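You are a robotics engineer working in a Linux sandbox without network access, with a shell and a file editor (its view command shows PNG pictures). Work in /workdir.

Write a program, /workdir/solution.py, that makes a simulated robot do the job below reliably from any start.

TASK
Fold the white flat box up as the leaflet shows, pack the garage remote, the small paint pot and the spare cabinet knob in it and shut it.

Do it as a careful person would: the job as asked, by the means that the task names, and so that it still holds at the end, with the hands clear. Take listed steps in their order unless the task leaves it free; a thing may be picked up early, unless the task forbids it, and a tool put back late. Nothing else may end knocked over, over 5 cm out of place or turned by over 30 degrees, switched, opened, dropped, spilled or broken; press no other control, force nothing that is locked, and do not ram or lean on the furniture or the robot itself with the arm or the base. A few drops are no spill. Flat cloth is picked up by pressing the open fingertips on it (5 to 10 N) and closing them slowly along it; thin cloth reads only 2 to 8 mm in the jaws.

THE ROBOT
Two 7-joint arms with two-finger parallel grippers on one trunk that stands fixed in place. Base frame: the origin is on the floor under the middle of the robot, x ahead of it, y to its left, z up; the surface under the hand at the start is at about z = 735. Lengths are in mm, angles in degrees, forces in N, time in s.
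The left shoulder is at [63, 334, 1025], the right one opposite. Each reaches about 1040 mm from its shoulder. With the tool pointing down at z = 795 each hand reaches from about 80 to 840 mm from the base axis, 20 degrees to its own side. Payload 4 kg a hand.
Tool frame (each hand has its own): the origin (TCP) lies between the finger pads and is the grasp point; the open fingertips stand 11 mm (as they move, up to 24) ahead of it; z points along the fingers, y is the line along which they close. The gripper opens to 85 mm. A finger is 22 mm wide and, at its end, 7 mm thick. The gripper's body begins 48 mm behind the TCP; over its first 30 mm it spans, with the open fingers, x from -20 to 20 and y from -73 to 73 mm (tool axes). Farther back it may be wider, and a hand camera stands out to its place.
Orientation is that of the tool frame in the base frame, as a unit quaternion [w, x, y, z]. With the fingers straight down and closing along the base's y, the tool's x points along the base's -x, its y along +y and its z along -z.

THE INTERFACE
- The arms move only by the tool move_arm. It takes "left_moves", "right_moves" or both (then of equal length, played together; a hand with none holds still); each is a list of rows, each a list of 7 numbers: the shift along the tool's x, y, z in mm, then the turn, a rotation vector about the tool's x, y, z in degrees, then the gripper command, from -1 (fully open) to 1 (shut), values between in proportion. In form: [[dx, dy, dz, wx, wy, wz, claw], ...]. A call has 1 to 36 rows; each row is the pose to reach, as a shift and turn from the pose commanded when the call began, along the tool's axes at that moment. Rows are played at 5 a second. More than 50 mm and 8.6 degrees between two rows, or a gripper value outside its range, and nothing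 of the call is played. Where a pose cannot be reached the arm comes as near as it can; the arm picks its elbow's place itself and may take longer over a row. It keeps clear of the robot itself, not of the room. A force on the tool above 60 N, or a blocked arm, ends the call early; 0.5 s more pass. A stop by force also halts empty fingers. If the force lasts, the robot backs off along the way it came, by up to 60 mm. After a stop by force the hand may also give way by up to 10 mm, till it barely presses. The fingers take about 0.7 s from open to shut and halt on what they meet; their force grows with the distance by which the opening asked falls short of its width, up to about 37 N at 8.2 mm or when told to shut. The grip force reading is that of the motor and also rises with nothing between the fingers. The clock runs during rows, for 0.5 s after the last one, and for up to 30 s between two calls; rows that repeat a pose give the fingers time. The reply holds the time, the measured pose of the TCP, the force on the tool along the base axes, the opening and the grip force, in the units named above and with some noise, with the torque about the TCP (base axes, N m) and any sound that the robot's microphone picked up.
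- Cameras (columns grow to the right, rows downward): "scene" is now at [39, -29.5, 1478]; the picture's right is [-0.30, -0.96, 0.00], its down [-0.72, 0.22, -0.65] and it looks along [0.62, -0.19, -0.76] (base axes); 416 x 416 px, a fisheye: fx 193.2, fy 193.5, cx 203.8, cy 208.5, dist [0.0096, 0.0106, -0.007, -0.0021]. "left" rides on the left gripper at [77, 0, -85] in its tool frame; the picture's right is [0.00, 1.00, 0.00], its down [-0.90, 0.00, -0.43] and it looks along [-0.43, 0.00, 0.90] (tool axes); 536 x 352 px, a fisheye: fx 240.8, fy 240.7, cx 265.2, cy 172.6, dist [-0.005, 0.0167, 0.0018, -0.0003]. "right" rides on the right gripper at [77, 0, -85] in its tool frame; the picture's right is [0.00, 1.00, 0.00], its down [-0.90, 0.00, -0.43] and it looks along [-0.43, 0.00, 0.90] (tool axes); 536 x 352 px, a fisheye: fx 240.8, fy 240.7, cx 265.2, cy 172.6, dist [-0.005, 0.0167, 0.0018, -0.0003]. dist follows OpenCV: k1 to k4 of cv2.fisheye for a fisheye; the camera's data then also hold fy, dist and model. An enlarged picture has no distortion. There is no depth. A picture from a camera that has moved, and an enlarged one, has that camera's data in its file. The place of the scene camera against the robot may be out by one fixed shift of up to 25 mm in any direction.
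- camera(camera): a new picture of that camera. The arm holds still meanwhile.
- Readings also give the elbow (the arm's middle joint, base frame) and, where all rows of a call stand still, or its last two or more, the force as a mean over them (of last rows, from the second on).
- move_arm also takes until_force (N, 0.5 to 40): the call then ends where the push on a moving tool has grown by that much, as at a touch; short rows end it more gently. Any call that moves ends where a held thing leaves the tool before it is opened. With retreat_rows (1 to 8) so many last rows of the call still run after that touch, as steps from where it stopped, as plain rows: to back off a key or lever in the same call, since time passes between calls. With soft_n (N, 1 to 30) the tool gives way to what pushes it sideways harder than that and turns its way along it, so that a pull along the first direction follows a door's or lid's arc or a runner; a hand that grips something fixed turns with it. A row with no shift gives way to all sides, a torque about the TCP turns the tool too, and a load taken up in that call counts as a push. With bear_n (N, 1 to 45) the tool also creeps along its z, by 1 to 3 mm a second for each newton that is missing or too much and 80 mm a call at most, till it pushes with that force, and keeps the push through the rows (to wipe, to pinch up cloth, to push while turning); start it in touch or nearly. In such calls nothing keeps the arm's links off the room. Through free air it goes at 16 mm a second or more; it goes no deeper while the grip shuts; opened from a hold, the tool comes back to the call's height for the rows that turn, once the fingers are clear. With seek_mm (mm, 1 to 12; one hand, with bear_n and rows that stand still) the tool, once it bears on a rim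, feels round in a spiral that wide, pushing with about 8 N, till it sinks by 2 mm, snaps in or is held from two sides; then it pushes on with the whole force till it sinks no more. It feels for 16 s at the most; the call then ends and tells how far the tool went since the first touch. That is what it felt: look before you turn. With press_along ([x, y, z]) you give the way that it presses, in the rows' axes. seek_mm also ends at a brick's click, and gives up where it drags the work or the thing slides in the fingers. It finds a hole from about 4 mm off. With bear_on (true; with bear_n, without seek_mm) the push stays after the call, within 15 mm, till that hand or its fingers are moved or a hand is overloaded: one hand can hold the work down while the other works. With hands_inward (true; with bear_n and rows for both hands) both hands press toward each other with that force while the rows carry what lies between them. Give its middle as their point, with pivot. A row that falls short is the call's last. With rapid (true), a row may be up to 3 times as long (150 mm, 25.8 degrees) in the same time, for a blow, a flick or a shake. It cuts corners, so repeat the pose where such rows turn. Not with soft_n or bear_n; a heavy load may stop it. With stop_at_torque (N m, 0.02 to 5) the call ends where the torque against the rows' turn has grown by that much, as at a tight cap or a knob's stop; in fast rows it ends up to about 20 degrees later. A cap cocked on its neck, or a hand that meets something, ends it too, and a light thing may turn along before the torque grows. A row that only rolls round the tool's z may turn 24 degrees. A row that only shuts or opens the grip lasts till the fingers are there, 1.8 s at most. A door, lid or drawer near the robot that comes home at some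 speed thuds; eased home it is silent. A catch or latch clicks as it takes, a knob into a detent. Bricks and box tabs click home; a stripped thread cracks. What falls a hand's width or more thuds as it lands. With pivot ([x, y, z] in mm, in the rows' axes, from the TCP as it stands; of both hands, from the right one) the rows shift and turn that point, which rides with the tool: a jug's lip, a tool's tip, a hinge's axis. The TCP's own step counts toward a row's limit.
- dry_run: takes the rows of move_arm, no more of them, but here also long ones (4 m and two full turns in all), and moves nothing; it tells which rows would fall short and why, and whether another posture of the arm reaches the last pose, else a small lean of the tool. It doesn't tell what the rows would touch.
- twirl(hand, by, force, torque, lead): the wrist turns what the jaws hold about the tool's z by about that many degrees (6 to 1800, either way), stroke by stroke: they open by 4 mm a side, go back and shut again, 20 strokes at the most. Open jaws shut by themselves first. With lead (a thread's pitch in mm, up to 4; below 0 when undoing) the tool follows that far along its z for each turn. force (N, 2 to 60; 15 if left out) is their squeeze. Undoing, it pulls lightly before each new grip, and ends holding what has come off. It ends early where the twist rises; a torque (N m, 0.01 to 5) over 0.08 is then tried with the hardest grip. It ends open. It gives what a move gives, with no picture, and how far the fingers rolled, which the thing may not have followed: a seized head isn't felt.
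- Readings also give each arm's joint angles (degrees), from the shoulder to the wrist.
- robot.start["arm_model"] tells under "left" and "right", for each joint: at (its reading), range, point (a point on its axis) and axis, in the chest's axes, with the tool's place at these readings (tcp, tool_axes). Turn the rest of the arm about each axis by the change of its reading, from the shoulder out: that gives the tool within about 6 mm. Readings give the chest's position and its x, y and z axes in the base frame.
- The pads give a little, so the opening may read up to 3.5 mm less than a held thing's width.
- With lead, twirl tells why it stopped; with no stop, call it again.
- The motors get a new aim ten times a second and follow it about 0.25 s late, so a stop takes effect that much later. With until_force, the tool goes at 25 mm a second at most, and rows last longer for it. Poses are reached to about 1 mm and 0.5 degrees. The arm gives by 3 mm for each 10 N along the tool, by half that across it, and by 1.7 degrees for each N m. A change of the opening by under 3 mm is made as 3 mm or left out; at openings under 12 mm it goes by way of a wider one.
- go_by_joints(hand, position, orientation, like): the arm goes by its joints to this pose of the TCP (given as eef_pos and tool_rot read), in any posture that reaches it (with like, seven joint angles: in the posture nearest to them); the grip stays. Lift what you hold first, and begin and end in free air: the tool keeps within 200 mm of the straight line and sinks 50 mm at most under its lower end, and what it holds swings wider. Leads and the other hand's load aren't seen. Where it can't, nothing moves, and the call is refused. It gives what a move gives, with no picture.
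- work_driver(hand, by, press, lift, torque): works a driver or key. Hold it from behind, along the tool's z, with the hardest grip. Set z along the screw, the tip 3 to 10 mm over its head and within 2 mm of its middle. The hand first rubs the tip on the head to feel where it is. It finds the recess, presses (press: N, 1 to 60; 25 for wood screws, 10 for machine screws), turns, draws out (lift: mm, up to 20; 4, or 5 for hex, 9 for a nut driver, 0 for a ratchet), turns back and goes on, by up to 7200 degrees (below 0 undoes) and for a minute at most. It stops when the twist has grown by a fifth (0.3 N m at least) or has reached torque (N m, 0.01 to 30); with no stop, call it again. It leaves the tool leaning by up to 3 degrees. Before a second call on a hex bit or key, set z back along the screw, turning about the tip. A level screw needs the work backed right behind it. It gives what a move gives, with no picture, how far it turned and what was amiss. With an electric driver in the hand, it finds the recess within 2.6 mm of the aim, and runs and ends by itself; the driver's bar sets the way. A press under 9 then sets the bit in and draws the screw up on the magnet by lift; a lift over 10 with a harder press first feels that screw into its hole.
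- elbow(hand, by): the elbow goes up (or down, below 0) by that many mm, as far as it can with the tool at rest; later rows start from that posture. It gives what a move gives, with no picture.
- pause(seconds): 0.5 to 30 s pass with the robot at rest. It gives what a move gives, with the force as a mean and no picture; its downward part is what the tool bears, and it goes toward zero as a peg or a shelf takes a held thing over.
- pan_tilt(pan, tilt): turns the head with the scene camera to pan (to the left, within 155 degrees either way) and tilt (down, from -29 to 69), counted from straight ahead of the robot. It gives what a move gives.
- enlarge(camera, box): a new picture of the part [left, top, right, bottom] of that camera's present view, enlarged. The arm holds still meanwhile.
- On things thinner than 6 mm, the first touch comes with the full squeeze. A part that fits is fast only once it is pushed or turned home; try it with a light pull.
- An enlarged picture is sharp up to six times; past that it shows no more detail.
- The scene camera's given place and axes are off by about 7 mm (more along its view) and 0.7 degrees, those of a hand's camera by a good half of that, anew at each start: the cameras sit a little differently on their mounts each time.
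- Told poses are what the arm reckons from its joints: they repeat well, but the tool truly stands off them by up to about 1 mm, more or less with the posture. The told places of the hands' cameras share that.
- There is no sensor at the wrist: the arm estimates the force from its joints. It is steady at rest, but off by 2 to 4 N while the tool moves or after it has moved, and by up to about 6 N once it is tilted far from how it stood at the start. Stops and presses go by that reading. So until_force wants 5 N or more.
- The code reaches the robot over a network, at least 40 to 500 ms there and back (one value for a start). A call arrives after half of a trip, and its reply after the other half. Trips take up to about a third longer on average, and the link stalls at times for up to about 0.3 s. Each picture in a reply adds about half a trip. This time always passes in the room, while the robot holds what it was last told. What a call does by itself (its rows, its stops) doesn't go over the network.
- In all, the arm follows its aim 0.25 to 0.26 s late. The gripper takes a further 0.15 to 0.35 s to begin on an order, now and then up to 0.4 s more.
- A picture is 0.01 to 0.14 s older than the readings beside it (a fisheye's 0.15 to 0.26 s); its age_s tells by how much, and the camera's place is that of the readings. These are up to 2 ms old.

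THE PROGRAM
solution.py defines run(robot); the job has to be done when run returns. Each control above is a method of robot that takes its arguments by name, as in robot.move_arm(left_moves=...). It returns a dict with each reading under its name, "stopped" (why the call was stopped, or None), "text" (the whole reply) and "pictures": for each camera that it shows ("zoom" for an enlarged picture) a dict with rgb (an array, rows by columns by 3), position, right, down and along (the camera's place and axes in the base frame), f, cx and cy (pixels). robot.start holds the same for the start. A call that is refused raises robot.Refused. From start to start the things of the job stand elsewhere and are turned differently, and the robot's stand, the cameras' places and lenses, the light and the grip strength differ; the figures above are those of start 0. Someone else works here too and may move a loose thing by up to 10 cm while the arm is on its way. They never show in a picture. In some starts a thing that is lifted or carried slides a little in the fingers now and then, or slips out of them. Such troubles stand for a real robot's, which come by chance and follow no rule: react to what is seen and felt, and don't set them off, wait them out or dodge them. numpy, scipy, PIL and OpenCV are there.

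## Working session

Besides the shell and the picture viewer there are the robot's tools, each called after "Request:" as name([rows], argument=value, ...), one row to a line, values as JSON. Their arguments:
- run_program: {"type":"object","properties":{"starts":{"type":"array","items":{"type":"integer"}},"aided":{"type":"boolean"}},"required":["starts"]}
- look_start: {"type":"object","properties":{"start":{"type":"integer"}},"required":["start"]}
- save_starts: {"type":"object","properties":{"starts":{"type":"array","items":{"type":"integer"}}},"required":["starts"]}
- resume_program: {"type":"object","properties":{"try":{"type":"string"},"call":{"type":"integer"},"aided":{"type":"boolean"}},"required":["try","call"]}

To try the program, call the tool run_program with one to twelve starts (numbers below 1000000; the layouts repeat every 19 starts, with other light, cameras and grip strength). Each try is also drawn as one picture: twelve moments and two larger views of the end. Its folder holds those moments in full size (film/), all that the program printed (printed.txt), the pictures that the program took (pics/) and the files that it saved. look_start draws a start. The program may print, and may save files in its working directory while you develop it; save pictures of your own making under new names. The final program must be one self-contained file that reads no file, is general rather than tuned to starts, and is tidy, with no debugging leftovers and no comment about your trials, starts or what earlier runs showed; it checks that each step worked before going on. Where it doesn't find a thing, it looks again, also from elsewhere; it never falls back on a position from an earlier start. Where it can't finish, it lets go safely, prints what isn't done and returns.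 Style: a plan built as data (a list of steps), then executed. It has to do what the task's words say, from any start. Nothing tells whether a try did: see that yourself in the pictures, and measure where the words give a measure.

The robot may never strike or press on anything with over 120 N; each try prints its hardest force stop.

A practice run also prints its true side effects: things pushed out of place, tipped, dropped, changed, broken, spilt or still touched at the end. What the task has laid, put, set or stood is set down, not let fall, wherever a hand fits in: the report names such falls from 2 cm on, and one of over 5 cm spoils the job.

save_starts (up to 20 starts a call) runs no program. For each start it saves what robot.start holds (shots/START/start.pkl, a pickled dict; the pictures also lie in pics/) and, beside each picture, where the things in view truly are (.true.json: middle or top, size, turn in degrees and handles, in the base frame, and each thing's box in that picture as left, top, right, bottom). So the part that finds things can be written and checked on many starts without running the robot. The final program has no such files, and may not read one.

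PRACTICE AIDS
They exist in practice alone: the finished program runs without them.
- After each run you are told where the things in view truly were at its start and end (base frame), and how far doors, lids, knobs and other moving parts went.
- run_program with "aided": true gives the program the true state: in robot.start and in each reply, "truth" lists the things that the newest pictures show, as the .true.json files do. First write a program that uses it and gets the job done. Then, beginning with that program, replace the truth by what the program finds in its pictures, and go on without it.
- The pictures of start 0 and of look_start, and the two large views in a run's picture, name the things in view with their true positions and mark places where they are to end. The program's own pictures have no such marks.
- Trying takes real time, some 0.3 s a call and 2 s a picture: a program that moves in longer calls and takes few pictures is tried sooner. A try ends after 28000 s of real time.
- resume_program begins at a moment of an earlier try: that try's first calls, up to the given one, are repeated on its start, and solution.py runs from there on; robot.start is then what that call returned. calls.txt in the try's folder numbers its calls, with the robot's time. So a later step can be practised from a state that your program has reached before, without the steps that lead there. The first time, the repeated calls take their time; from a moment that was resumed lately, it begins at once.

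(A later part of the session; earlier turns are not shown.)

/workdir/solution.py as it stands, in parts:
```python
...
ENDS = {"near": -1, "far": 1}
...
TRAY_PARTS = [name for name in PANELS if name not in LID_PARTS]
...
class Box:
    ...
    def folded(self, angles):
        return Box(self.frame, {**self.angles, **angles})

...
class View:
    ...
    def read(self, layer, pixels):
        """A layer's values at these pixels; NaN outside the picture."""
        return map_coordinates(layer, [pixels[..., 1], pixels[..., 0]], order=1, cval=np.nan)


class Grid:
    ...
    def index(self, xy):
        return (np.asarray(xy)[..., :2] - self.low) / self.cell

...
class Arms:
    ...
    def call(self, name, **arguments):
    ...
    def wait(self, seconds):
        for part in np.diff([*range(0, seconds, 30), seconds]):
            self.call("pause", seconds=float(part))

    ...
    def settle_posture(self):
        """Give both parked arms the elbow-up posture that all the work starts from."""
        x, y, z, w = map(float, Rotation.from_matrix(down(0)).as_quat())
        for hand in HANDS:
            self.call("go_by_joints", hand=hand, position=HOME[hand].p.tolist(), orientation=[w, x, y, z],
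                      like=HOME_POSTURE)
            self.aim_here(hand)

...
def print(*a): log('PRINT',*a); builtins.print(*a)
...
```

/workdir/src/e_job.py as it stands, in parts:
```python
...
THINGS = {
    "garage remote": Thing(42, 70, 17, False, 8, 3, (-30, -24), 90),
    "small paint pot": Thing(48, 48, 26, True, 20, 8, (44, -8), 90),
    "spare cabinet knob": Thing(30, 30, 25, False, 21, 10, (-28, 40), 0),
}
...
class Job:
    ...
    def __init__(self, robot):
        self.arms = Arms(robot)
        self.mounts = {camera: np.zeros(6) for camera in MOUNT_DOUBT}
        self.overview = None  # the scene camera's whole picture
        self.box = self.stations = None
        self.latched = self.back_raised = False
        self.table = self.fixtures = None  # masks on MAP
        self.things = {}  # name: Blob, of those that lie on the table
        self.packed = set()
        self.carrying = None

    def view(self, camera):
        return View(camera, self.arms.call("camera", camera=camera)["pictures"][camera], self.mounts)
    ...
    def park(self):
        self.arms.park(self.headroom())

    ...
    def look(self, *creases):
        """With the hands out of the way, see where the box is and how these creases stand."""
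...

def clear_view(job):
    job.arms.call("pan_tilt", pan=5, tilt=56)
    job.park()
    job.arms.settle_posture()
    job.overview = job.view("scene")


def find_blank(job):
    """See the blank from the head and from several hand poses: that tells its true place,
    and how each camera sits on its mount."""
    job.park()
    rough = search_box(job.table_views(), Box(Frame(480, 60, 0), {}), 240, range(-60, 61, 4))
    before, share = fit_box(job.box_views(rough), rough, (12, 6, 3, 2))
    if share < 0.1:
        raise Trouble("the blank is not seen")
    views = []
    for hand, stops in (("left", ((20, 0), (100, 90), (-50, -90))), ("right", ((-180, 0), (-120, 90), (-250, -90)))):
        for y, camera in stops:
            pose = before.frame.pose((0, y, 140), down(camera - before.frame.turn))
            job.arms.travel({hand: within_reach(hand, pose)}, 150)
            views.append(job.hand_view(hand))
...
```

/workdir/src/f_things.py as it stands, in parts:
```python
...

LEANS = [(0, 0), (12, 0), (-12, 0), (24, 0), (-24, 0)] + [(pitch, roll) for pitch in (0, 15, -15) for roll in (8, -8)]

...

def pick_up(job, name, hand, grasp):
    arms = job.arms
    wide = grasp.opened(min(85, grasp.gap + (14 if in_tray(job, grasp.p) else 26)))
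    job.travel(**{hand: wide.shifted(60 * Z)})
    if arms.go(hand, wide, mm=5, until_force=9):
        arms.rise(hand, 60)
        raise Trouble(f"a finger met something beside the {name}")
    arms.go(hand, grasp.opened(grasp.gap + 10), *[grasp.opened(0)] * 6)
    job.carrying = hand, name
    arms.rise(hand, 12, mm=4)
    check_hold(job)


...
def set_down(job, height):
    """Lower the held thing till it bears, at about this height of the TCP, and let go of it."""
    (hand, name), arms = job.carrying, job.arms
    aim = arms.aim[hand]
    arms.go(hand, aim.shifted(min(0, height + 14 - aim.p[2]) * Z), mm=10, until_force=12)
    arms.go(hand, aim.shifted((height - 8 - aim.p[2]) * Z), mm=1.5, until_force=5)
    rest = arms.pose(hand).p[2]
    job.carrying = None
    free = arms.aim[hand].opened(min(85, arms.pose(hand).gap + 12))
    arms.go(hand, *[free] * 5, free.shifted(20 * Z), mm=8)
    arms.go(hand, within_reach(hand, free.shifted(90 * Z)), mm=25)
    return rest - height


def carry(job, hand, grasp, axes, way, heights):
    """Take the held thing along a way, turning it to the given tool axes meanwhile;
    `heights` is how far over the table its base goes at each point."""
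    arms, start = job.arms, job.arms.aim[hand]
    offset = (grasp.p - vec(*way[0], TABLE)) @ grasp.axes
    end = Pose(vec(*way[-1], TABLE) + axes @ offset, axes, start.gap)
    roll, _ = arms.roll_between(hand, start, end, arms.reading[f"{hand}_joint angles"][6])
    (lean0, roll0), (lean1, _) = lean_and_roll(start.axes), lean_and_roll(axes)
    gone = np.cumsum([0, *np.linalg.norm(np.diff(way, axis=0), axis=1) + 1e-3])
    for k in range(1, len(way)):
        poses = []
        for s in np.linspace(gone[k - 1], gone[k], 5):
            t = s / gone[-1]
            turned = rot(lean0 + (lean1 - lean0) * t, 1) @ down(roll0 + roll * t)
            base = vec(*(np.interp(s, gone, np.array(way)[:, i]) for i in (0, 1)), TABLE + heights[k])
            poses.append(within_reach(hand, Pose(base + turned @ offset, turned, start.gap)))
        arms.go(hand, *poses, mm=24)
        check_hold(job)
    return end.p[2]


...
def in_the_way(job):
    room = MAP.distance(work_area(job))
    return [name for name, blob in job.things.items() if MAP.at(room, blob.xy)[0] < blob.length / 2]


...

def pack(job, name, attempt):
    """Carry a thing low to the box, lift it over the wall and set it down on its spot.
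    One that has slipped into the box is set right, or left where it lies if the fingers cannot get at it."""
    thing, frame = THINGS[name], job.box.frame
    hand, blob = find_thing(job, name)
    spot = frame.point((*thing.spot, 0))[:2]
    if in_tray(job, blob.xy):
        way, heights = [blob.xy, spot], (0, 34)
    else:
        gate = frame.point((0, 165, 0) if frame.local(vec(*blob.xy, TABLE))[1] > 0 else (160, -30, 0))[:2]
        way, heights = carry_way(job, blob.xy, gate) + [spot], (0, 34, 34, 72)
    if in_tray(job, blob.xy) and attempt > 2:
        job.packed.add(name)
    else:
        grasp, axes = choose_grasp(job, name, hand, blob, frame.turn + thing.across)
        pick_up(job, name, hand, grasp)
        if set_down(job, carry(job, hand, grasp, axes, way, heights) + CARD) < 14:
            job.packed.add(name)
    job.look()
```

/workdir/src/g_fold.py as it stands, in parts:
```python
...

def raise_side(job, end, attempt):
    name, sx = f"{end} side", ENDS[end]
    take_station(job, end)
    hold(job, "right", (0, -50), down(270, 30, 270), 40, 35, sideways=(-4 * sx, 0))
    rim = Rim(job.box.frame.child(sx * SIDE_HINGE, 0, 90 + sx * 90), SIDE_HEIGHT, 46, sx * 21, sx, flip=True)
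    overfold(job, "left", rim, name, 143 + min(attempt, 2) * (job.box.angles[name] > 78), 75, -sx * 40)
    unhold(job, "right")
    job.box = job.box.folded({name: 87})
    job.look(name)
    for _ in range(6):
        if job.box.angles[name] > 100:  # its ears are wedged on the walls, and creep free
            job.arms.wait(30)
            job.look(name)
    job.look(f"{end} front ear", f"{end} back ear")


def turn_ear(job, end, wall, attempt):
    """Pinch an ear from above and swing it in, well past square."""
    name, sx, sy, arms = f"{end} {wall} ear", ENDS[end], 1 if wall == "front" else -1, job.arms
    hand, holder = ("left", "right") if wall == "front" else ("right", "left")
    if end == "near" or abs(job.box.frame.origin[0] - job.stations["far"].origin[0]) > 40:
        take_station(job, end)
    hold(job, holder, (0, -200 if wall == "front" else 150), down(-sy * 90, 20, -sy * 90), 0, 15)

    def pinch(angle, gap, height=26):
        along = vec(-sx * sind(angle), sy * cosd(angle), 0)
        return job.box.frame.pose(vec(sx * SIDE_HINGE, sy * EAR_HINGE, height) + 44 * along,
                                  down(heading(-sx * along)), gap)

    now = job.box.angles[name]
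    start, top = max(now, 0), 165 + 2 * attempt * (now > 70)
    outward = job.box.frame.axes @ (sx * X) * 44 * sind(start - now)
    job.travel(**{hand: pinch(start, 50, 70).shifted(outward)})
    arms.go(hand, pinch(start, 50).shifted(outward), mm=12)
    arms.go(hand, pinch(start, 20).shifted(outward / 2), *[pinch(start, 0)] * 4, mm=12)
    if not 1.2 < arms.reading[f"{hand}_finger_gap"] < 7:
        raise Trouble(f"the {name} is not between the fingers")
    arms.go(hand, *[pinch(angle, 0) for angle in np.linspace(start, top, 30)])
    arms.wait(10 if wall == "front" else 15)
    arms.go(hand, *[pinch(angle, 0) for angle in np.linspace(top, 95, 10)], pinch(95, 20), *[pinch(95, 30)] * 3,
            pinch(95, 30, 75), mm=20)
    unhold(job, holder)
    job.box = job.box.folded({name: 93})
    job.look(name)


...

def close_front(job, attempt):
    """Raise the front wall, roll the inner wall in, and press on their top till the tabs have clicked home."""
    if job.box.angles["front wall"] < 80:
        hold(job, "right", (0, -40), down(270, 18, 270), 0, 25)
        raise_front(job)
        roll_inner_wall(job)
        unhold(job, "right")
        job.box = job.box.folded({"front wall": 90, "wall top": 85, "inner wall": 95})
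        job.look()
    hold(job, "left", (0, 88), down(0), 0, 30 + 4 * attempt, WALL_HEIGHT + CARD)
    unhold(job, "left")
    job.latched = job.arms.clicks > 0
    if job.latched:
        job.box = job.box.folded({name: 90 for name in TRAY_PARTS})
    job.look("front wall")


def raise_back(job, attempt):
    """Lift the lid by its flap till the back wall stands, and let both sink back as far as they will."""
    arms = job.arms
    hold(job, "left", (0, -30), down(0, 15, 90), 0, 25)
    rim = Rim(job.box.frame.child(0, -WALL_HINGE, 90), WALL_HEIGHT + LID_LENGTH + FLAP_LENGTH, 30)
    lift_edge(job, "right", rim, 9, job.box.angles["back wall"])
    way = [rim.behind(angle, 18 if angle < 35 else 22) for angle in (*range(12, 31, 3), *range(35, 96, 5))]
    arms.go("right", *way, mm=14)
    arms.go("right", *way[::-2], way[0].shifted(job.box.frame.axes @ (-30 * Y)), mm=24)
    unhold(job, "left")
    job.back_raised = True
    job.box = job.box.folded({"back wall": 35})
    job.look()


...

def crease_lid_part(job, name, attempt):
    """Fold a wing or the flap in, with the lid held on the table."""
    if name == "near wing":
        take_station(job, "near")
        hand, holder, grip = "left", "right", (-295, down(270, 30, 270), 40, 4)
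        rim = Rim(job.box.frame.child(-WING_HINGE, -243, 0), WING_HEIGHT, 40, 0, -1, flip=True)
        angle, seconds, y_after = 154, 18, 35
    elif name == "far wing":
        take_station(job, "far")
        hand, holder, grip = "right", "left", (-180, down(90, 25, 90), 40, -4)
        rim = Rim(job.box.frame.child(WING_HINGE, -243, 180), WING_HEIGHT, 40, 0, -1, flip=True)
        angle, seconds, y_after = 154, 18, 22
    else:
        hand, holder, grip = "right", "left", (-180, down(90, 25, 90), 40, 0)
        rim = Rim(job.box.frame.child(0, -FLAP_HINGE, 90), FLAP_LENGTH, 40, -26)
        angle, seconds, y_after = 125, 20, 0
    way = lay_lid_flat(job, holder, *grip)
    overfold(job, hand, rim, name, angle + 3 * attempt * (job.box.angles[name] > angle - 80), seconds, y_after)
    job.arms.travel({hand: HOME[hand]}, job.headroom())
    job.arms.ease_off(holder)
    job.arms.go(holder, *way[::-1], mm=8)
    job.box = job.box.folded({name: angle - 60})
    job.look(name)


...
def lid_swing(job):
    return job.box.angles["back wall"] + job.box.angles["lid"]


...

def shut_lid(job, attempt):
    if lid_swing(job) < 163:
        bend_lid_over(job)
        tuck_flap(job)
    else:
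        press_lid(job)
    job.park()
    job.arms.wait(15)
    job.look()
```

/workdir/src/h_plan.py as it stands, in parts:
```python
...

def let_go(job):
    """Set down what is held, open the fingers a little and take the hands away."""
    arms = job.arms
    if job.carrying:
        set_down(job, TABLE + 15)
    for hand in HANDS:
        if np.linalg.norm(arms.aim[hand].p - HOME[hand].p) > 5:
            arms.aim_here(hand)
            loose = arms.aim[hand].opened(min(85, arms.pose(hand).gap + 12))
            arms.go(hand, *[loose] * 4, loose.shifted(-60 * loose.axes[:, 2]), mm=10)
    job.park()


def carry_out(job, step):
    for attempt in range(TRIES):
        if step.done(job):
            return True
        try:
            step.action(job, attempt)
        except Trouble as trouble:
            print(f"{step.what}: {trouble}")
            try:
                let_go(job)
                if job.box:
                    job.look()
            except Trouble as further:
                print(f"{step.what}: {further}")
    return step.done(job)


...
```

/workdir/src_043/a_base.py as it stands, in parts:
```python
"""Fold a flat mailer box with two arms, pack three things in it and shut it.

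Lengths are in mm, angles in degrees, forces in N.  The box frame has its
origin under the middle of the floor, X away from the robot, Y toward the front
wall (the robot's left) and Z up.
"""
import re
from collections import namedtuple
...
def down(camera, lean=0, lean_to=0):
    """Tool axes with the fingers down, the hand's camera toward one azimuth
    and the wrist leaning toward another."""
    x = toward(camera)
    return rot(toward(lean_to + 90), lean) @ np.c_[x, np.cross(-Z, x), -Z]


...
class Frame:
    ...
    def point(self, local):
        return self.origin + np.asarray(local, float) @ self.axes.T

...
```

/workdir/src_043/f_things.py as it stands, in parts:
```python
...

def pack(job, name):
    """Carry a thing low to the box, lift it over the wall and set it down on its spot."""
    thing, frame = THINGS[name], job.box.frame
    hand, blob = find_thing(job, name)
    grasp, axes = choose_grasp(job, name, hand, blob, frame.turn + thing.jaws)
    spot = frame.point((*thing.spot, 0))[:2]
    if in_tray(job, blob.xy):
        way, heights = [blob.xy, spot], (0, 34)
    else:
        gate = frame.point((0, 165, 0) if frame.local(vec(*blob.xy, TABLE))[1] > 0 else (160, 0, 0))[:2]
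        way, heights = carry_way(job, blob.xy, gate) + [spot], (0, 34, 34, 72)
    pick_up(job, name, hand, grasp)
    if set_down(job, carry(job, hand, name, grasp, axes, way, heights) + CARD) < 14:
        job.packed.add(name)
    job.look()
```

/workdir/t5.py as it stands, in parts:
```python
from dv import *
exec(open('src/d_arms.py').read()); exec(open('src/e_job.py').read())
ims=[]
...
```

View /workdir/runs/044_start22/film.png

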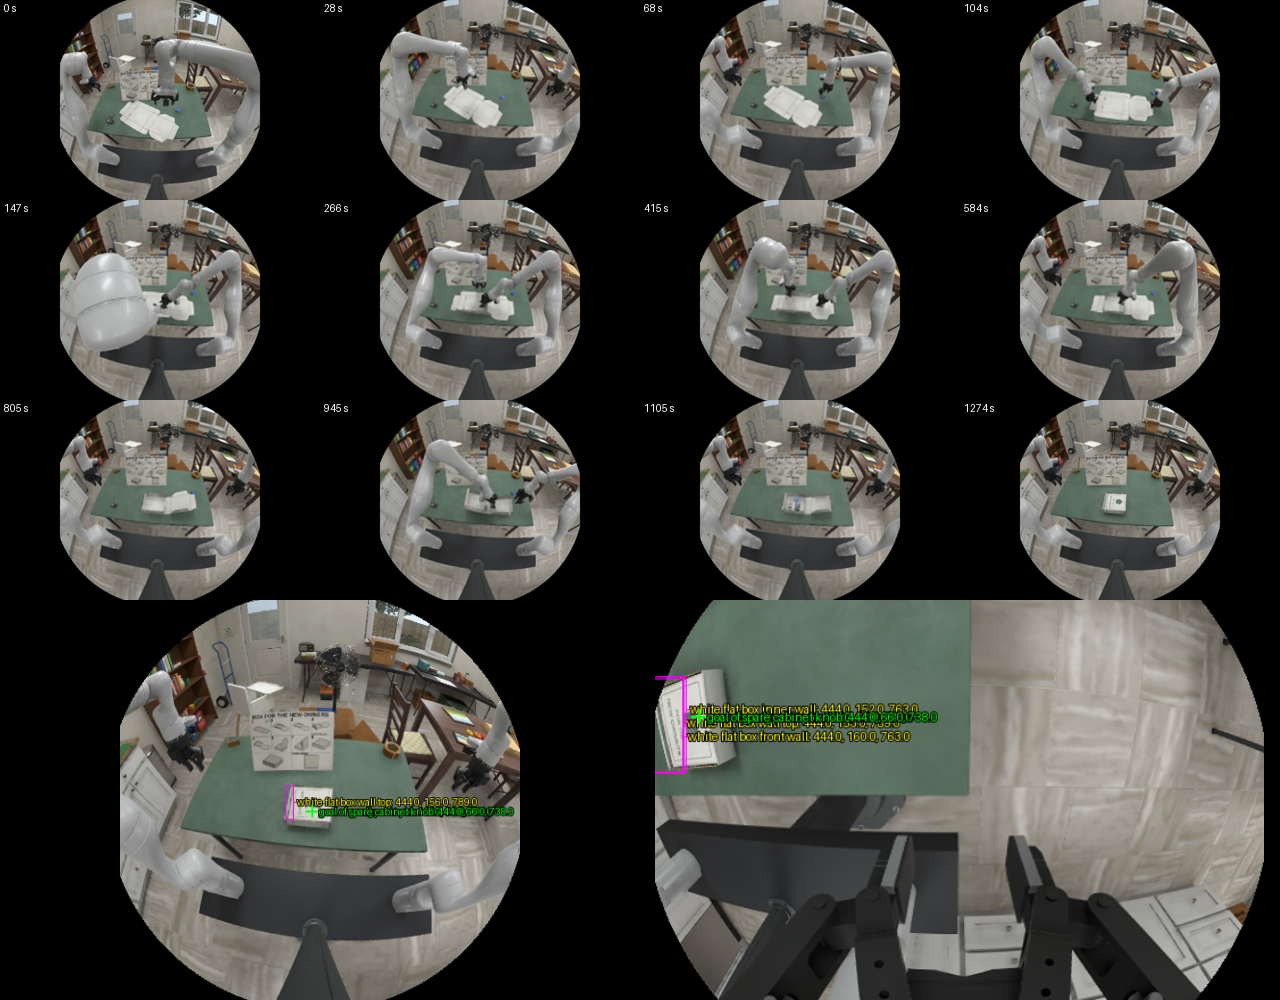

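```bash
cd /workdir; cp -r src src_044; python3 - <<'E'
def sub(f,a,b,n=1):
    s=open(f).read(); assert s.count(a)==n,(f,a,s.count(a)); open(f,'w').write(s.replace(a,b))
f='src/a_base.py'
sub(f,'''"""Fold a flat mailer box with two arms, pack three things in it and shut it.

Lengths are''','''"""Fold a flat mailer box with two arms, pack three things in it and shut it.

A model of the box, panel by panel, is fitted to the pictures.  It tells where the
fingers have to go and, after each step of PLAN (at the end), how the creases stand.
Card springs back, so a crease is bent well past its angle and held there a while.

Lengths are''')

f='src/e_job.py'
sub(f,'''        self.carrying = None

    def view''','''        self.carrying = None  # the hand, and the name of what it holds
        self.attempt = 0  # how often the present step has been tried before

    def view''')
sub(f,'''        self.box = self.stations = None
        self.latched = self.back_raised = False
''','''        self.box = self.stations = None
        self.latched = self.back_raised = False
        self.postured = False
''') if 0 else None
sub(f,'''def clear_view(job):
    job.arms.call("pan_tilt", pan=5, tilt=56)
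    job.park()
    job.arms.settle_posture()
    job.overview = job.view("scene")
''','''def face_table(job, pan):
    job.arms.call("pan_tilt", pan=pan, tilt=56)
    job.park()
    job.overview = job.view("scene")


def clear_view(job):
    """Take the arms out of the head's view of the table."""
    job.park()
    job.arms.settle_posture()
    face_table(job, 5)
''')
sub(f,'''    and how each camera sits on its mount."""
    job.park()
''','''    and how each camera sits on its mount."""
    if job.attempt:
        face_table(job, (5, 15, -5)[job.attempt % 3])
''')

f='src/f_things.py'
sub(f,'def pack(job, name, attempt):','def pack(job, name):')
sub(f,'and attempt > 2:','and job.attempt > 2:')
sub(f,'''LEANS = [(0, 0)''','''# How the tool may lean for a grasp: about the line of the jaws, and across it.
LEANS = [(0, 0)''')
sub(f,'''def pick_up(job, name, hand, grasp):
''','''def pick_up(job, name, hand, grasp):
    """Come down round a thing, take it and lift it a little."""
''')
sub(f,'''and let go of it."""
    (hand, name), arms = job.carrying, job.arms''','''and let go of it.
    Returns by how much it came to rest higher than that."""
    hand, arms = job.carrying[0], job.arms''')
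sub(f,'''    """Take the held thing along a way, turning it to the given tool axes meanwhile;
    `heights` is how far over the table its base goes at each point."""''','''    """Take the held thing along a way, turning it to the given tool axes meanwhile; `heights` is how far over
    the table its base goes to each point.  Returns the height of the TCP at which it would stand on the table."""''')

f='src/g_fold.py'
sub(f,'''def raise_side(job, end, attempt):
''','''def raise_side(job, end):
    """Fold a side up, with the floor held down."""
''')
sub(f,'143 + min(attempt, 2)','143 + min(job.attempt, 2)')
sub(f,'def turn_ear(job, end, wall, attempt):','def turn_ear(job, end, wall):')
sub(f,'165 + 2 * attempt *','165 + 2 * job.attempt *')
sub(f,'def close_front(job, attempt):','def close_front(job):')
sub(f,'30 + 4 * attempt','30 + 4 * job.attempt')
sub(f,'''        job.box = job.box.folded({name: 90 for name in TRAY_PARTS})
    job.look("front wall")
''','''        job.box = job.box.folded({name: 90 for name in TRAY_PARTS})
        job.look()
    else:
        job.look("front wall")
''')
sub(f,'def raise_back(job, attempt):','def raise_back(job):')
sub(f,'def crease_lid_part(job, name, attempt):','def crease_lid_part(job, name):')
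sub(f,'angle + 3 * attempt *','angle + 3 * job.attempt *')
sub(f,'''def shut_lid(job, attempt):
''','''def shut_lid(job):
    """Shut the lid with the wings and the flap inside, and see whether it stays shut with the hands away."""
''')

f='src/h_plan.py'
s=open(f).read(); i=s.index('Step = '); j=s.index('def let_go')
s=s[:i]+'''# What a step is called, the function that does it and its arguments, and the test that it has worked.
Step = namedtuple("Step", "what action arguments done")
TRIES = 5


def rests(name, low, high):
    return lambda job: low <= job.box.angles[name] <= high


def is_packed(name):
    return lambda job: name in job.packed


def is_shut(job):
    return abs(job.box.angles["back wall"] - 90) < 7 and lid_swing(job) > 176


PLAN = [
    Step("clear the view", clear_view, (), lambda job: job.overview is not None),
    Step("find the blank", find_blank, (), lambda job: job.stations is not None),
    Step("make room round the blank", make_room, (), lambda job: not in_the_way(job)),
    *[Step(f"raise the {end} side", raise_side, (end,), rests(f"{end} side", 83.3, 100)) for end in ENDS],
    *[Step(f"turn the {end} {wall} ear in", turn_ear, (end, wall), rests(f"{end} {wall} ear", 89, 110))
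      for end in ("far", "near") for wall in ("front", "back")],
    Step("raise the front wall and roll the inner wall home", close_front, (), lambda job: job.latched),
    Step("raise the back wall and the lid", raise_back, (), rests("back wall", 12, 95)),
    *[Step(f"fold the {end} wing in", crease_lid_part, (f"{end} wing",), rests(f"{end} wing", 89.5, 110))
      for end in ENDS],
    Step("fold the flap in", crease_lid_part, ("flap",), rests("flap", 40, 110)),
    *[Step(f"pack the {name}", pack, (name,), is_packed(name)) for name in THINGS],
    Step("shut the lid", shut_lid, (), is_shut),
]


'''+s[j:]
open(f,'w').write(s)
sub(f,'''def carry_out(job, step):
    for attempt in range(TRIES):
        if step.done(job):
            return True
        try:
            step.action(job, attempt)
''','''def carry_out(job, step):
    """Try a step till its test holds.  After a mishap, let go and look again first."""
    for attempt in range(TRIES):
        if step.done(job):
            return True
        job.attempt = attempt
        try:
            step.action(job, *step.arguments)
''')
E
./build.sh; awk 'length>120{print FILENAME":"FNR": "length}' solution.py; grep -n "attempt" solution.py; python3 - <<'E'
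import ast,re
s=open('/workdir/solution.py').read(); t=ast.parse(s)
names=[n.name for n in ast.walk(t) if isinstance(n,(ast.FunctionDef,ast.ClassDef))]+[x.id for n in t.body if isinstance(n,ast.Assign) for y in n.targets for x in ast.walk(y) if isinstance(x,ast.Name)]
print('unused',[n for n in names if len(re.findall(r'\b'+n+r'\b',s))<2])
for f in ast.walk(t):
    if isinstance(f,ast.FunctionDef):
        used={x.id for x in ast.walk(f) if isinstance(x,ast.Name) and isinstance(x.ctx,ast.Load)}
        st={x.id for x in ast.walk(f) if isinstance(x,ast.Name) and isinstance(x.ctx,ast.Store)}|{a.arg for a in f.args.args}
        u=st-used-{'_','self'}
        if u: print(f.name,u)
import builtins,symtable
g={}; exec(s,g)
def walk(tb):
    for sy in tb.get_symbols():
        if sy.is_global() and sy.is_referenced() and sy.get_name() not in g and not hasattr(builtins,sy.get_name()): print('undefined',tb.get_name(),sy.get_name())
    for c in tb.get_children(): walk(c)
walk(symtable.symtable(s,'s','exec'))
print([p.what for p in g['PLAN']])
E
```

```text
1625 solution.py
760:        self.attempt = 0  # how often the present step has been tried before
866:    if job.attempt:
867:        face_table(job, (5, 15, -5)[job.attempt % 3])
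1136:    if in_tray(job, blob.xy) and job.attempt > 2:
1300:    overfold(job, "left", rim, name, 143 + min(job.attempt, 2) * (job.box.angles[name] > 78), 75, -sx * 40)
1325:    start, top = max(now, 0), 165 + 2 * job.attempt * (now > 70)
1404:    hold(job, "left", (0, 88), down(0), 0, 30 + 4 * job.attempt, WALL_HEIGHT + CARD)
1463:    overfold(job, hand, rim, name, angle + 3 * job.attempt * (job.box.angles[name] > angle - 80), seconds, y_after)
1602:    for attempt in range(TRIES):
1605:        job.attempt = attempt
unused []
undefined top name
undefined top panel
undefined top pitch
undefined top roll
undefined top end
undefined top wall
['clear the view', 'find the blank', 'make room round the blank', 'raise the near side', 'raise the far side', 'turn the far front ear in', 'turn the far back ear in', 'turn the near front ear in', 'turn the near back ear in', 'raise the front wall and roll the inner wall home', 'raise the back wall and the lid', 'fold the near wing in', 'fold the far wing in', 'fold the flap in', 'pack the garage remote', 'pack the small paint pot', 'pack the spare cabinet knob', 'shut the lid']
```

```bash
cd /workdir; python3 - <<'E'
f='src/e_job.py'; s=open(f).read()
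a='''    job.arms.call("pan_tilt", pan=pan, tilt=56)
    job.park()
    job.overview'''
assert s.count(a)==1
open(f,'w').write(s.replace(a,'''    job.park()
    job.arms.call("pan_tilt", pan=pan, tilt=56)
    job.arms.wait(1)
    job.overview'''))
E
./build.sh; grep -c "dev layer" solution.py; md5sum solution.py; cp solution.py final_A.py
```

```text
1626 solution.py
0
e0c2b87b33dc3e30f6826c7d63d0aa55  solution.py
```

Request:
run_program(starts=[38,39,40,41,42,43,44,45,46,47,48,49])

```text
start 38: the program ran to its end; ended at 1397 s after 483 calls; force stops 0; side effects: none; picture: runs/045_start38/film.png
truly, at the start (base frame, mm): white flat box middle [483.0, 128.0, 736.0], turned -179.0 degrees; garage remote middle [586.0, 393.0, 743.0], turned -97.0 degrees; white flat box inside top [483.0, 126.0, 738.0], turned -179.0 degrees; small paint pot middle [445.0, -326.0, 748.0], turned 23.0 degrees; spare cabinet knob middle [460.0, 378.0, 747.0], turned -33.0 degrees; white flat box right back ear middle [371.0, 9.0, 736.0], turned to 0.0 degrees (shut 90.0, open 0.0); white flat box right lid wing middle [383.0, -108.0, 736.0], turned to 0.0 degrees (shut 90.0, open 0.0); white flat box back wall middle [484.0, 10.0, 736.0], turned to -0.0 degrees (shut 90.0, open 0.0); white flat box lid middle [485.0, -103.0, 736.0], turned to 0.0 degrees (shut 90.0, open 0.0); white flat box right side middle [369.0, 126.0, 736.0], turned to 0.0 degrees (shut 90.0, open 0.0); white flat box inner wall middle [480.0, 305.0, 736.0], turned to -0.0 degrees (shut 90.0, open 0.0); white flat box wall top middle [481.0, 276.0, 736.0], turned to -0.0 degrees (shut 90.0, open 0.0); white flat box left back ear middle [597.0, 12.0, 736.0], turned to 0.0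 degrees (shut 90.0, open 0.0); white flat box lid flap middle [487.0, -212.0, 736.0], turned to 0.0 degrees (shut 90.0, open 0.0); white flat box left lid wing middle [588.0, -106.0, 736.0], turned to 0.0 degrees (shut 90.0, open 0.0); white flat box left front ear middle [594.0, 247.0, 736.0], turned to -0.0 degrees (shut 90.0, open 0.0)
truly, at the end (base frame, mm): white flat box middle [431.0, 67.0, 736.0], turned -179.0 degrees; garage remote middle [402.0, 44.0, 746.0], turned -90.0 degrees; white flat box inside top [431.0, 65.0, 738.0], turned -179.0 degrees; small paint pot middle [474.0, 61.0, 751.0], turned 16.0 degrees; spare cabinet knob middle [402.0, 107.0, 751.0], turned -90.0 degrees; white flat box wall top middle [430.0, 155.0, 790.0], turned to 89.4 degrees (shut 90.0, open 0.0); white flat box front wall middle [430.0, 159.0, 763.0], turned to 89.5 degrees (shut 90.0, open 0.0); white flat box inner wall middle [430.0, 151.0, 763.0], turned to 89.9 degrees (shut 90.0, open 0.0)
truly, parts that move: white flat box right back ear turns from 90 (shut) to 0 (open) degrees: 0 at the start, -19.3 to 156.4 on the way, 89.6 at the end; white flat box right lid wing turns from 90 (shut) to 0 (open) degrees: 0 at the start, 0 to 153.8 on the way, 91.8 at the end; white flat box back wall turns from 90 (shut) to 0 (open) degrees: -0 at the start, -0.9 to 90.6 on the way, 87.8 at the end; white flat box lid turns from 90 (shut) to 0 (open) degrees: 0 at the start, 0 to 94.4 on the way, 94.4 at the end; white flat box right side turns from 90 (shut) to 0 (open) degrees: 0 at the start, 0 to 143.1 on the way, 89.7 at the end; white flat box inner wall turns from 90 (shut) to 0 (open) degrees: -0 at the start, -0 to 108.1 on the way, 89.9 at the end; white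 flat box wall top turns from 90 (shut) to 0 (open) degrees: -0 at the start, -0.2 to 98.4 on the way, 89.4 at the end; white flat box left back ear turns from 90 (shut) to 0 (open) degrees: 0 at the start, -17.1 to 156.4 on the way, 89.6 at the end
pack the small paint pot: the small paint pot is not in the fingers
The box is folded, packed and shut.

start 39: the program ran to its end; ended at 1375 s after 478 calls; force stops 0; side effects: none; picture: runs/045_start39/film.png
truly, at the start (base frame, mm): white flat box middle [480.0, 101.0, 736.0], turned 180.0 degrees; garage remote middle [434.0, 436.0, 743.0], turned 62.0 degrees; white flat box inside top [480.0, 100.0, 738.0], turned 180.0 degrees; small paint pot middle [645.0, -282.0, 748.0], turned -21.0 degrees; spare cabinet knob middle [735.0, 321.0, 747.0], turned -79.0 degrees; white flat box inner wall middle [482.0, 279.0, 736.0], turned to -0.0 degrees (shut 90.0, open 0.0); white flat box wall top middle [481.0, 249.0, 736.0], turned to -0.0 degrees (shut 90.0, open 0.0); white flat box front wall middle [481.0, 220.0, 736.0], turned to -0.0 degrees (shut 90.0, open 0.0); white flat box left front ear middle [594.0, 218.0, 736.0], turned to -0.0 degrees (shut 90.0, open 0.0); white flat box right back ear middle [366.0, -15.0, 736.0], turned to 0.0 degrees (shut 90.0, open 0.0); white flat box right lid wing middle [376.0, -133.0, 736.0], turned to 0.0 degrees (shut 90.0, open 0.0); white flat box back wall middle [479.0, -17.0, 736.0], turned to -0.0 degrees (shut 90.0, open 0.0); white flat box lid middle [478.0, -130.0, 736.0], turned to 0.0 degrees (shut 90.0, open 0.0); white flat box right front ear middle [368.0, 220.0, 736.0], turned to -0.0 degrees (shut 90.0, open 0.0);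 white flat box right side middle [367.0, 102.0, 736.0], turned to 0.0 degrees (shut 90.0, open 0.0); white flat box left side middle [593.0, 100.0, 736.0], turned to 0.0 degrees (shut 90.0, open 0.0)
truly, at the end (base frame, mm): white flat box inside top [411.0, 66.0, 738.0], turned -180.0 degrees; spare cabinet knob middle [382.0, 107.0, 751.0], turned -89.0 degrees; white flat box wall top middle [410.0, 157.0, 789.0], turned to 90.8 degrees (shut 90.0, open 0.0); white flat box front wall middle [410.0, 160.0, 763.0], turned to 89.5 degrees (shut 90.0, open 0.0); white flat box inner wall middle [410.0, 153.0, 763.0], turned to 88.5 degrees (shut 90.0, open 0.0); white flat box lid flap middle [410.0, 148.0, 761.0], turned to 85.5 degrees (shut 90.0, open 0.0)
truly, parts that move: white flat box inner wall turns from 90 (shut) to 0 (open) degrees: -0 at the start, -0 to 108.3 on the way, 88.5 at the end; white flat box wall top turns from 90 (shut) to 0 (open) degrees: -0 at the start, -0.2 to 98.3 on the way, 90.8 at the end; white flat box front wall turns from 90 (shut) to 0 (open) degrees: -0 at the start, -2.7 to 90.6 on the way, 89.5 at the end; white flat box left front ear turns from 90 (shut) to 0 (open) degrees: -0 at the start, -19.2 to 156.9 on the way, 89.6 at the end; white flat box right back ear turns from 90 (shut) to 0 (open) degrees: 0 at the start, -21 to 158.4 on the way, 89.5 at the end; white flat box right lid wing turns from 90 (shut) to 0 (open) degrees: 0 at the start, 0 to 152.4 on the way, 91.1 at the end; white flat box back wall turns from 90 (shut) to 0 (open) degrees: -0 at the start, -0.4 to 90.6 on the way, 87.7 at the end; white flat box lid turns from 90 (shut) to 0 (open) degrees: 0 at the start, 0 to 94.3 on the way, 94.3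 at the end
The box is folded, packed and shut.

start 40: the program ran to its end; ended at 1384 s after 462 calls; force stops 0; side effects: none; picture: runs/045_start40/film.png
truly, at the start (base frame, mm): white flat box middle [501.0, 171.0, 736.0], turned -179.0 degrees; garage remote middle [578.0, 465.0, 743.0], turned -71.0 degrees; white flat box inside top [501.0, 170.0, 738.0], turned -179.0 degrees; small paint pot middle [629.0, -362.0, 748.0], turned -104.0 degrees; spare cabinet knob middle [403.0, 423.0, 747.0], turned -55.0 degrees; white flat box right lid wing middle [401.0, -65.0, 736.0], turned to 0.0 degrees (shut 90.0, open 0.0); white flat box right back ear middle [390.0, 52.0, 736.0], turned to 0.0 degrees (shut 90.0, open 0.0); white flat box lid middle [504.0, -60.0, 736.0], turned to 0.0 degrees (shut 90.0, open 0.0); white flat box back wall middle [503.0, 53.0, 736.0], turned to -0.0 degrees (shut 90.0, open 0.0); white flat box lid flap middle [506.0, -168.0, 736.0], turned to 0.0 degrees (shut 90.0, open 0.0); white flat box right front ear middle [387.0, 287.0, 736.0], turned to -0.0 degrees (shut 90.0, open 0.0); white flat box inner wall middle [499.0, 349.0, 736.0], turned to -0.0 degrees (shut 90.0, open 0.0); white flat box wall top middle [499.0, 320.0, 736.0], turned to -0.0 degrees (shut 90.0, open 0.0); white flat box front wall middle [500.0, 290.0, 736.0], turned to -0.0 degrees (shut 90.0, open 0.0); white flat box right side middle [388.0, 170.0, 736.0], turned to 0.0 degrees (shut 90.0, open 0.0); white flat box left lid wing middle [607.0, -62.0, 736.0], turned to 0.0 degrees (shut 90.0, open 0.0)
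truly, at the end (base frame, mm): white flat box middle [446.0, 68.0, 736.0], turned 179.0 degrees; garage remote middle [415.0, 45.0, 746.0], turned -91.0 degrees; white flat box inside top [445.0, 67.0, 738.0], turned 179.0 degrees; small paint pot middle [490.0, 60.0, 751.0], turned -103.0 degrees; spare cabinet knob middle [418.0, 109.0, 751.0], turned -1.0 degrees; white flat box wall top middle [447.0, 157.0, 790.0], turned to 89.9 degrees (shut 90.0, open 0.0); white flat box front wall middle [447.0, 160.0, 763.0], turned to 89.5 degrees (shut 90.0, open 0.0); white flat box inner wall middle [447.0, 153.0, 763.0], turned to 89.3 degrees (shut 90.0, open 0.0)
truly, parts that move: white flat box right lid wing turns from 90 (shut) to 0 (open) degrees: 0 at the start, 0 to 153.1 on the way, 91.3 at the end; white flat box right back ear turns from 90 (shut) to 0 (open) degrees: 0 at the start, -22 to 157.5 on the way, 89.6 at the end; white flat box lid turns from 90 (shut) to 0 (open) degrees: 0 at the start, -0.1 to 94.4 on the way, 94.4 at the end; white flat box back wall turns from 90 (shut) to 0 (open) degrees: -0 at the start, -0.4 to 90.6 on the way, 87.8 at the end; white flat box lid flap turns from 90 (shut) to 0 (open) degrees: 0 at the start, 0 to 124.1 on the way, 85.4 at the end; white flat box right front ear turns from 90 (shut) to 0 (open) degrees: -0 at the start, -22 to 156 on the way, 89.6 at the end; white flat box inner wall turns from 90 (shut) to 0 (open) degrees: -0 at the start, -0 to 109.1 on the way, 89.3 at the end; white flat box wall top turns from 90 (shut) to 0 (open) degrees: -0 at the start, -0.2 to 98.2 on the way, 89.9 at the end
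The box is folded, packed and shut.

start 41: the program ran to its end; ended at 1495 s after 484 calls; force stops 0; side effects: none; picture: runs/045_start41/film.png
truly, at the start (base frame, mm): white flat box middle [480.0, 173.0, 736.0], turned 153.0 degrees; garage remote middle [391.0, 455.0, 743.0], turned -10.0 degrees; white flat box inside top [479.0, 171.0, 738.0], turned 153.0 degrees; small paint pot middle [536.0, -187.0, 748.0], turned -127.0 degrees; spare cabinet knob middle [458.0, 462.0, 747.0], turned -18.0 degrees; white flat box lid middle [374.0, -33.0, 736.0], turned to 0.0 degrees (shut 90.0, open 0.0); white flat box back wall middle [426.0, 67.0, 736.0], turned to -0.0 degrees (shut 90.0, open 0.0); white flat box right lid wing middle [281.0, 11.0, 736.0], turned to 0.0 degrees (shut 90.0, open 0.0); white flat box right front ear middle [433.0, 329.0, 736.0], turned to -0.0 degrees (shut 90.0, open 0.0); white flat box left lid wing middle [464.0, -83.0, 736.0], turned to 0.0 degrees (shut 90.0, open 0.0); white flat box right back ear middle [326.0, 120.0, 736.0], turned to 0.0 degrees (shut 90.0, open 0.0); white flat box lid flap middle [325.0, -129.0, 736.0], turned to 0.0 degrees (shut 90.0, open 0.0); white flat box left back ear middle [527.0, 16.0, 736.0], turned to 0.0 degrees (shut 90.0, open 0.0); white flat box inner wall middle [561.0, 330.0, 736.0], turned to -0.0 degrees (shut 90.0, open 0.0); white flat box wall top middle [548.0, 304.0, 736.0], turned to -0.0 degrees (shut 90.0, open 0.0); white flat box front wall middle [534.0, 278.0, 736.0], turned to -0.0 degrees (shut 90.0, open 0.0)
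truly, at the end (base frame, mm): white flat box middle [446.0, 68.0, 736.0], turned 180.0 degrees; garage remote middle [416.0, 45.0, 746.0], turned -90.0 degrees; white flat box inside top [446.0, 67.0, 738.0], turned 180.0 degrees; small paint pot middle [491.0, 61.0, 751.0], turned -157.0 degrees; spare cabinet knob middle [417.0, 109.0, 751.0], turned -90.0 degrees; white flat box wall top middle [446.0, 157.0, 790.0], turned to 89.8 degrees (shut 90.0, open 0.0); white flat box front wall middle [446.0, 160.0, 763.0], turned to 89.5 degrees (shut 90.0, open 0.0); white flat box inner wall middle [446.0, 153.0, 763.0], turned to 89.4 degrees (shut 90.0, open 0.0)
truly, parts that move: white flat box lid turns from 90 (shut) to 0 (open) degrees: 0 at the start, 0 to 94.4 on the way, 94.4 at the end; white flat box back wall turns from 90 (shut) to 0 (open) degrees: -0 at the start, -0.1 to 90.6 on the way, 87.8 at the end; white flat box right lid wing turns from 90 (shut) to 0 (open) degrees: 0 at the start, 0 to 153.8 on the way, 92.1 at the end; white flat box right front ear turns from 90 (shut) to 0 (open) degrees: -0 at the start, -22 to 156.1 on the way, 89.6 at the end; white flat box left lid wing turns from 90 (shut) to 0 (open) degrees: 0 at the start, 0 to 153.9 on the way, 92.1 at the end; white flat box right back ear turns from 90 (shut) to 0 (open) degrees: 0 at the start, -22 to 157.1 on the way, 90.1 at the end; white flat box lid flap turns from 90 (shut) to 0 (open) degrees: 0 at the start, 0 to 124.8 on the way, 85.4 at the end; white flat box left back ear turns from 90 (shut) to 0 (open) degrees: 0 at the start, -19.9 to 157.7 on the way, 90.2 at the end
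The box is folded, packed and shut.

start 42: the program ran to its end; ended at 1263 s after 480 calls; force stops 0; side effects: none; picture: runs/045_start42/film.png
truly, at the start (base frame, mm): white flat box middle [477.0, -38.0, 736.0], turned -161.0 degrees; garage remote middle [453.0, 250.0, 743.0], turned -145.0 degrees; white flat box inside top [477.0, -39.0, 738.0], turned -161.0 degrees; small paint pot middle [641.0, -451.0, 748.0], turned -123.0 degrees; spare cabinet knob middle [583.0, 241.0, 747.0], turned -40.0 degrees; white flat box left front ear middle [545.0, 110.0, 736.0], turned to -0.0 degrees (shut 90.0, open 0.0); white flat box inner wall middle [419.0, 130.0, 736.0], turned to -0.0 degrees (shut 90.0, open 0.0); white flat box wall top middle [428.0, 102.0, 736.0], turned to -0.0 degrees (shut 90.0, open 0.0); white flat box front wall middle [438.0, 74.0, 736.0], turned to -0.0 degrees (shut 90.0, open 0.0); white flat box right back ear middle [408.0, -186.0, 736.0], turned to 0.0 degrees (shut 90.0, open 0.0); white flat box back wall middle [515.0, -150.0, 736.0], turned to -0.0 degrees (shut 90.0, open 0.0); white flat box left side middle [584.0, -1.0, 736.0], turned to 0.0 degrees (shut 90.0, open 0.0); white flat box right side middle [370.0, -75.0, 736.0], turned to 0.0 degrees (shut 90.0, open 0.0); white flat box right lid wing middle [456.0, -293.0, 736.0], turned to 0.0 degrees (shut 90.0, open 0.0); white flat box right front ear middle [332.0, 37.0, 736.0], turned to -0.0 degrees (shut 90.0, open 0.0); white flat box lid middle [552.0, -257.0, 736.0], turned to 0.0 degrees (shut 90.0, open 0.0)
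truly, at the end (base frame, mm): white flat box middle [440.0, 69.0, 736.0], turned -180.0 degrees; garage remote middle [410.0, 45.0, 746.0], turned -90.0 degrees; white flat box inside top [440.0, 68.0, 738.0], turned -180.0 degrees; small paint pot middle [486.0, 61.0, 751.0], turned -123.0 degrees; spare cabinet knob middle [412.0, 111.0, 751.0], turned 0.0 degrees; white flat box wall top middle [440.0, 158.0, 790.0], turned to 89.8 degrees (shut 90.0, open 0.0); white flat box front wall middle [440.0, 161.0, 763.0], turned to 89.5 degrees (shut 90.0, open 0.0); white flat box inner wall middle [440.0, 154.0, 763.0], turned to 89.4 degrees (shut 90.0, open 0.0)
truly, parts that move: white flat box left front ear turns from 90 (shut) to 0 (open) degrees: -0 at the start, -19.5 to 156.7 on the way, 89.6 at the end; white flat box inner wall turns from 90 (shut) to 0 (open) degrees: -0 at the start, -0 to 108.1 on the way, 89.4 at the end; white flat box wall top turns from 90 (shut) to 0 (open) degrees: -0 at the start, -0.2 to 97.8 on the way, 89.8 at the end; white flat box front wall turns from 90 (shut) to 0 (open) degrees: -0 at the start, -0.5 to 90.7 on the way, 89.5 at the end; white flat box right back ear turns from 90 (shut) to 0 (open) degrees: 0 at the start, -17.1 to 156.9 on the way, 89.5 at the end; white flat box back wall turns from 90 (shut) to 0 (open) degrees: -0 at the start, -0.6 to 90.6 on the way, 87.8 at the end; white flat box left side turns from 90 (shut) to 0 (open) degrees: 0 at the start, 0 to 143.1 on the way, 89.7 at the end; white flat box right side turns from 90 (shut) to 0 (open) degrees: 0 at the start, 0 to 142.2 on the way, 89.7 at the end
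make room round the blank: the garage remote is not in the fingers
The box is folded, packed and shut.

start 43: the program ran to its end; ended at 1198 s after 447 calls; force stops 0; side effects: none; picture: runs/045_start43/film.png
truly, at the start (base frame, mm): white flat box middle [504.0, -5.0, 736.0], turned 174.0 degrees; garage remote middle [590.0, 295.0, 743.0], turned -117.0 degrees; white flat box inside top [504.0, -7.0, 738.0], turned 174.0 degrees; small paint pot middle [398.0, -454.0, 748.0], turned 104.0 degrees; spare cabinet knob middle [671.0, 170.0, 747.0], turned -155.0 degrees; white flat box inner wall middle [522.0, 171.0, 736.0], turned to -0.0 degrees (shut 90.0, open 0.0); white flat box wall top middle [519.0, 142.0, 736.0], turned to -0.0 degrees (shut 90.0, open 0.0); white flat box front wall middle [516.0, 112.0, 736.0], turned to -0.0 degrees (shut 90.0, open 0.0); white flat box right front ear middle [403.0, 123.0, 736.0], turned to -0.0 degrees (shut 90.0, open 0.0); white flat box left front ear middle [628.0, 100.0, 736.0], turned to -0.0 degrees (shut 90.0, open 0.0); white flat box back wall middle [491.0, -123.0, 736.0], turned to -0.0 degrees (shut 90.0, open 0.0); white flat box right back ear middle [379.0, -111.0, 736.0], turned to 0.0 degrees (shut 90.0, open 0.0); white flat box right lid wing middle [377.0, -228.0, 736.0], turned to 0.0 degrees (shut 90.0, open 0.0); white flat box lid middle [480.0, -235.0, 736.0], turned to 0.0 degrees (shut 90.0, open 0.0); white flat box right side middle [391.0, 6.0, 736.0], turned to 0.0 degrees (shut 90.0, open 0.0); white flat box left back ear middle [604.0, -134.0, 736.0], turned to 0.0 degrees (shut 90.0, open 0.0)
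truly, at the end (base frame, mm): white flat box middle [428.0, 68.0, 736.0], turned -180.0 degrees; garage remote middle [398.0, 46.0, 746.0], turned -90.0 degrees; white flat box inside top [428.0, 66.0, 738.0], turned -180.0 degrees; small paint pot middle [473.0, 61.0, 751.0], turned 119.0 degrees; spare cabinet knob middle [399.0, 110.0, 751.0], turned 180.0 degrees; white flat box wall top middle [428.0, 157.0, 790.0], turned to 88.8 degrees (shut 90.0, open 0.0); white flat box front wall middle [428.0, 160.0, 763.0], turned to 89.5 degrees (shut 90.0, open 0.0); white flat box inner wall middle [428.0, 153.0, 764.0], turned to 90.4 degrees (shut 90.0, open 0.0); white flat box lid flap middle [428.0, 148.0, 761.0], turned to 85.4 degrees (shut 90.0, open 0.0)
truly, parts that move: white flat box inner wall turns from 90 (shut) to 0 (open) degrees: -0 at the start, -0 to 107.3 on the way, 90.4 at the end; white flat box wall top turns from 90 (shut) to 0 (open) degrees: -0 at the start, -0.2 to 98.4 on the way, 88.8 at the end; white flat box front wall turns from 90 (shut) to 0 (open) degrees: -0 at the start, -0.7 to 90.7 on the way, 89.5 at the end; white flat box right front ear turns from 90 (shut) to 0 (open) degrees: -0 at the start, -17.1 to 157.6 on the way, 89.6 at the end; white flat box left front ear turns from 90 (shut) to 0 (open) degrees: -0 at the start, -19.9 to 157.5 on the way, 89.6 at the end; white flat box back wall turns from 90 (shut) to 0 (open) degrees: -0 at the start, -0.8 to 90.6 on the way, 87.8 at the end; white flat box right back ear turns from 90 (shut) to 0 (open) degrees: 0 at the start, -17.1 to 156.3 on the way, 89.5 at the end; white flat box right lid wing turns from 90 (shut) to 0 (open) degrees: 0 at the start, 0 to 153.2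 on the way, 91.6 at the end
The box is folded, packed and shut.

start 44: the program ran to its end; ended at 1177 s after 449 calls; force stops 0; side effects: none; picture: runs/045_start44/film.png
truly, at the start (base frame, mm): white flat box middle [519.0, 78.0, 736.0], turned -161.0 degrees; garage remote middle [671.0, 353.0, 743.0], turned 82.0 degrees; white flat box inside top [520.0, 76.0, 738.0], turned -161.0 degrees; small paint pot middle [738.0, -352.0, 748.0], turned 32.0 degrees; spare cabinet knob middle [406.0, 397.0, 747.0], turned 124.0 degrees; white flat box right back ear middle [450.0, -70.0, 736.0], turned to 0.0 degrees (shut 90.0, open 0.0); white flat box right lid wing middle [498.0, -178.0, 736.0], turned to 0.0 degrees (shut 90.0, open 0.0); white flat box back wall middle [557.0, -34.0, 736.0], turned to -0.0 degrees (shut 90.0, open 0.0); white flat box right side middle [412.0, 41.0, 736.0], turned to 0.0 degrees (shut 90.0, open 0.0); white flat box inner wall middle [462.0, 246.0, 736.0], turned to -0.0 degrees (shut 90.0, open 0.0); white flat box lid middle [594.0, -141.0, 736.0], turned to 0.0 degrees (shut 90.0, open 0.0); white flat box wall top middle [472.0, 218.0, 736.0], turned to -0.0 degrees (shut 90.0, open 0.0); white flat box left front ear middle [589.0, 225.0, 736.0], turned to -0.0 degrees (shut 90.0, open 0.0); white flat box front wall middle [481.0, 190.0, 736.0], turned to -0.0 degrees (shut 90.0, open 0.0); white flat box left back ear middle [664.0, 3.0, 736.0], turned to 0.0 degrees (shut 90.0, open 0.0); white flat box lid flap middle [629.0, -244.0, 736.0], turned to 0.0 degrees (shut 90.0, open 0.0)
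truly, at the end (base frame, mm): white flat box middle [446.0, 71.0, 736.0], turned 180.0 degrees; garage remote middle [416.0, 47.0, 746.0], turned 89.0 degrees; white flat box inside top [446.0, 69.0, 738.0], turned 180.0 degrees; small paint pot middle [493.0, 63.0, 751.0], turned 27.0 degrees; spare cabinet knob middle [418.0, 113.0, 751.0], turned 179.0 degrees; white flat box wall top middle [447.0, 159.0, 790.0], turned to 90.4 degrees (shut 90.0, open 0.0); white flat box front wall middle [447.0, 163.0, 763.0], turned to 89.5 degrees (shut 90.0, open 0.0); white flat box inner wall middle [447.0, 156.0, 763.0], turned to 88.8 degrees (shut 90.0, open 0.0)
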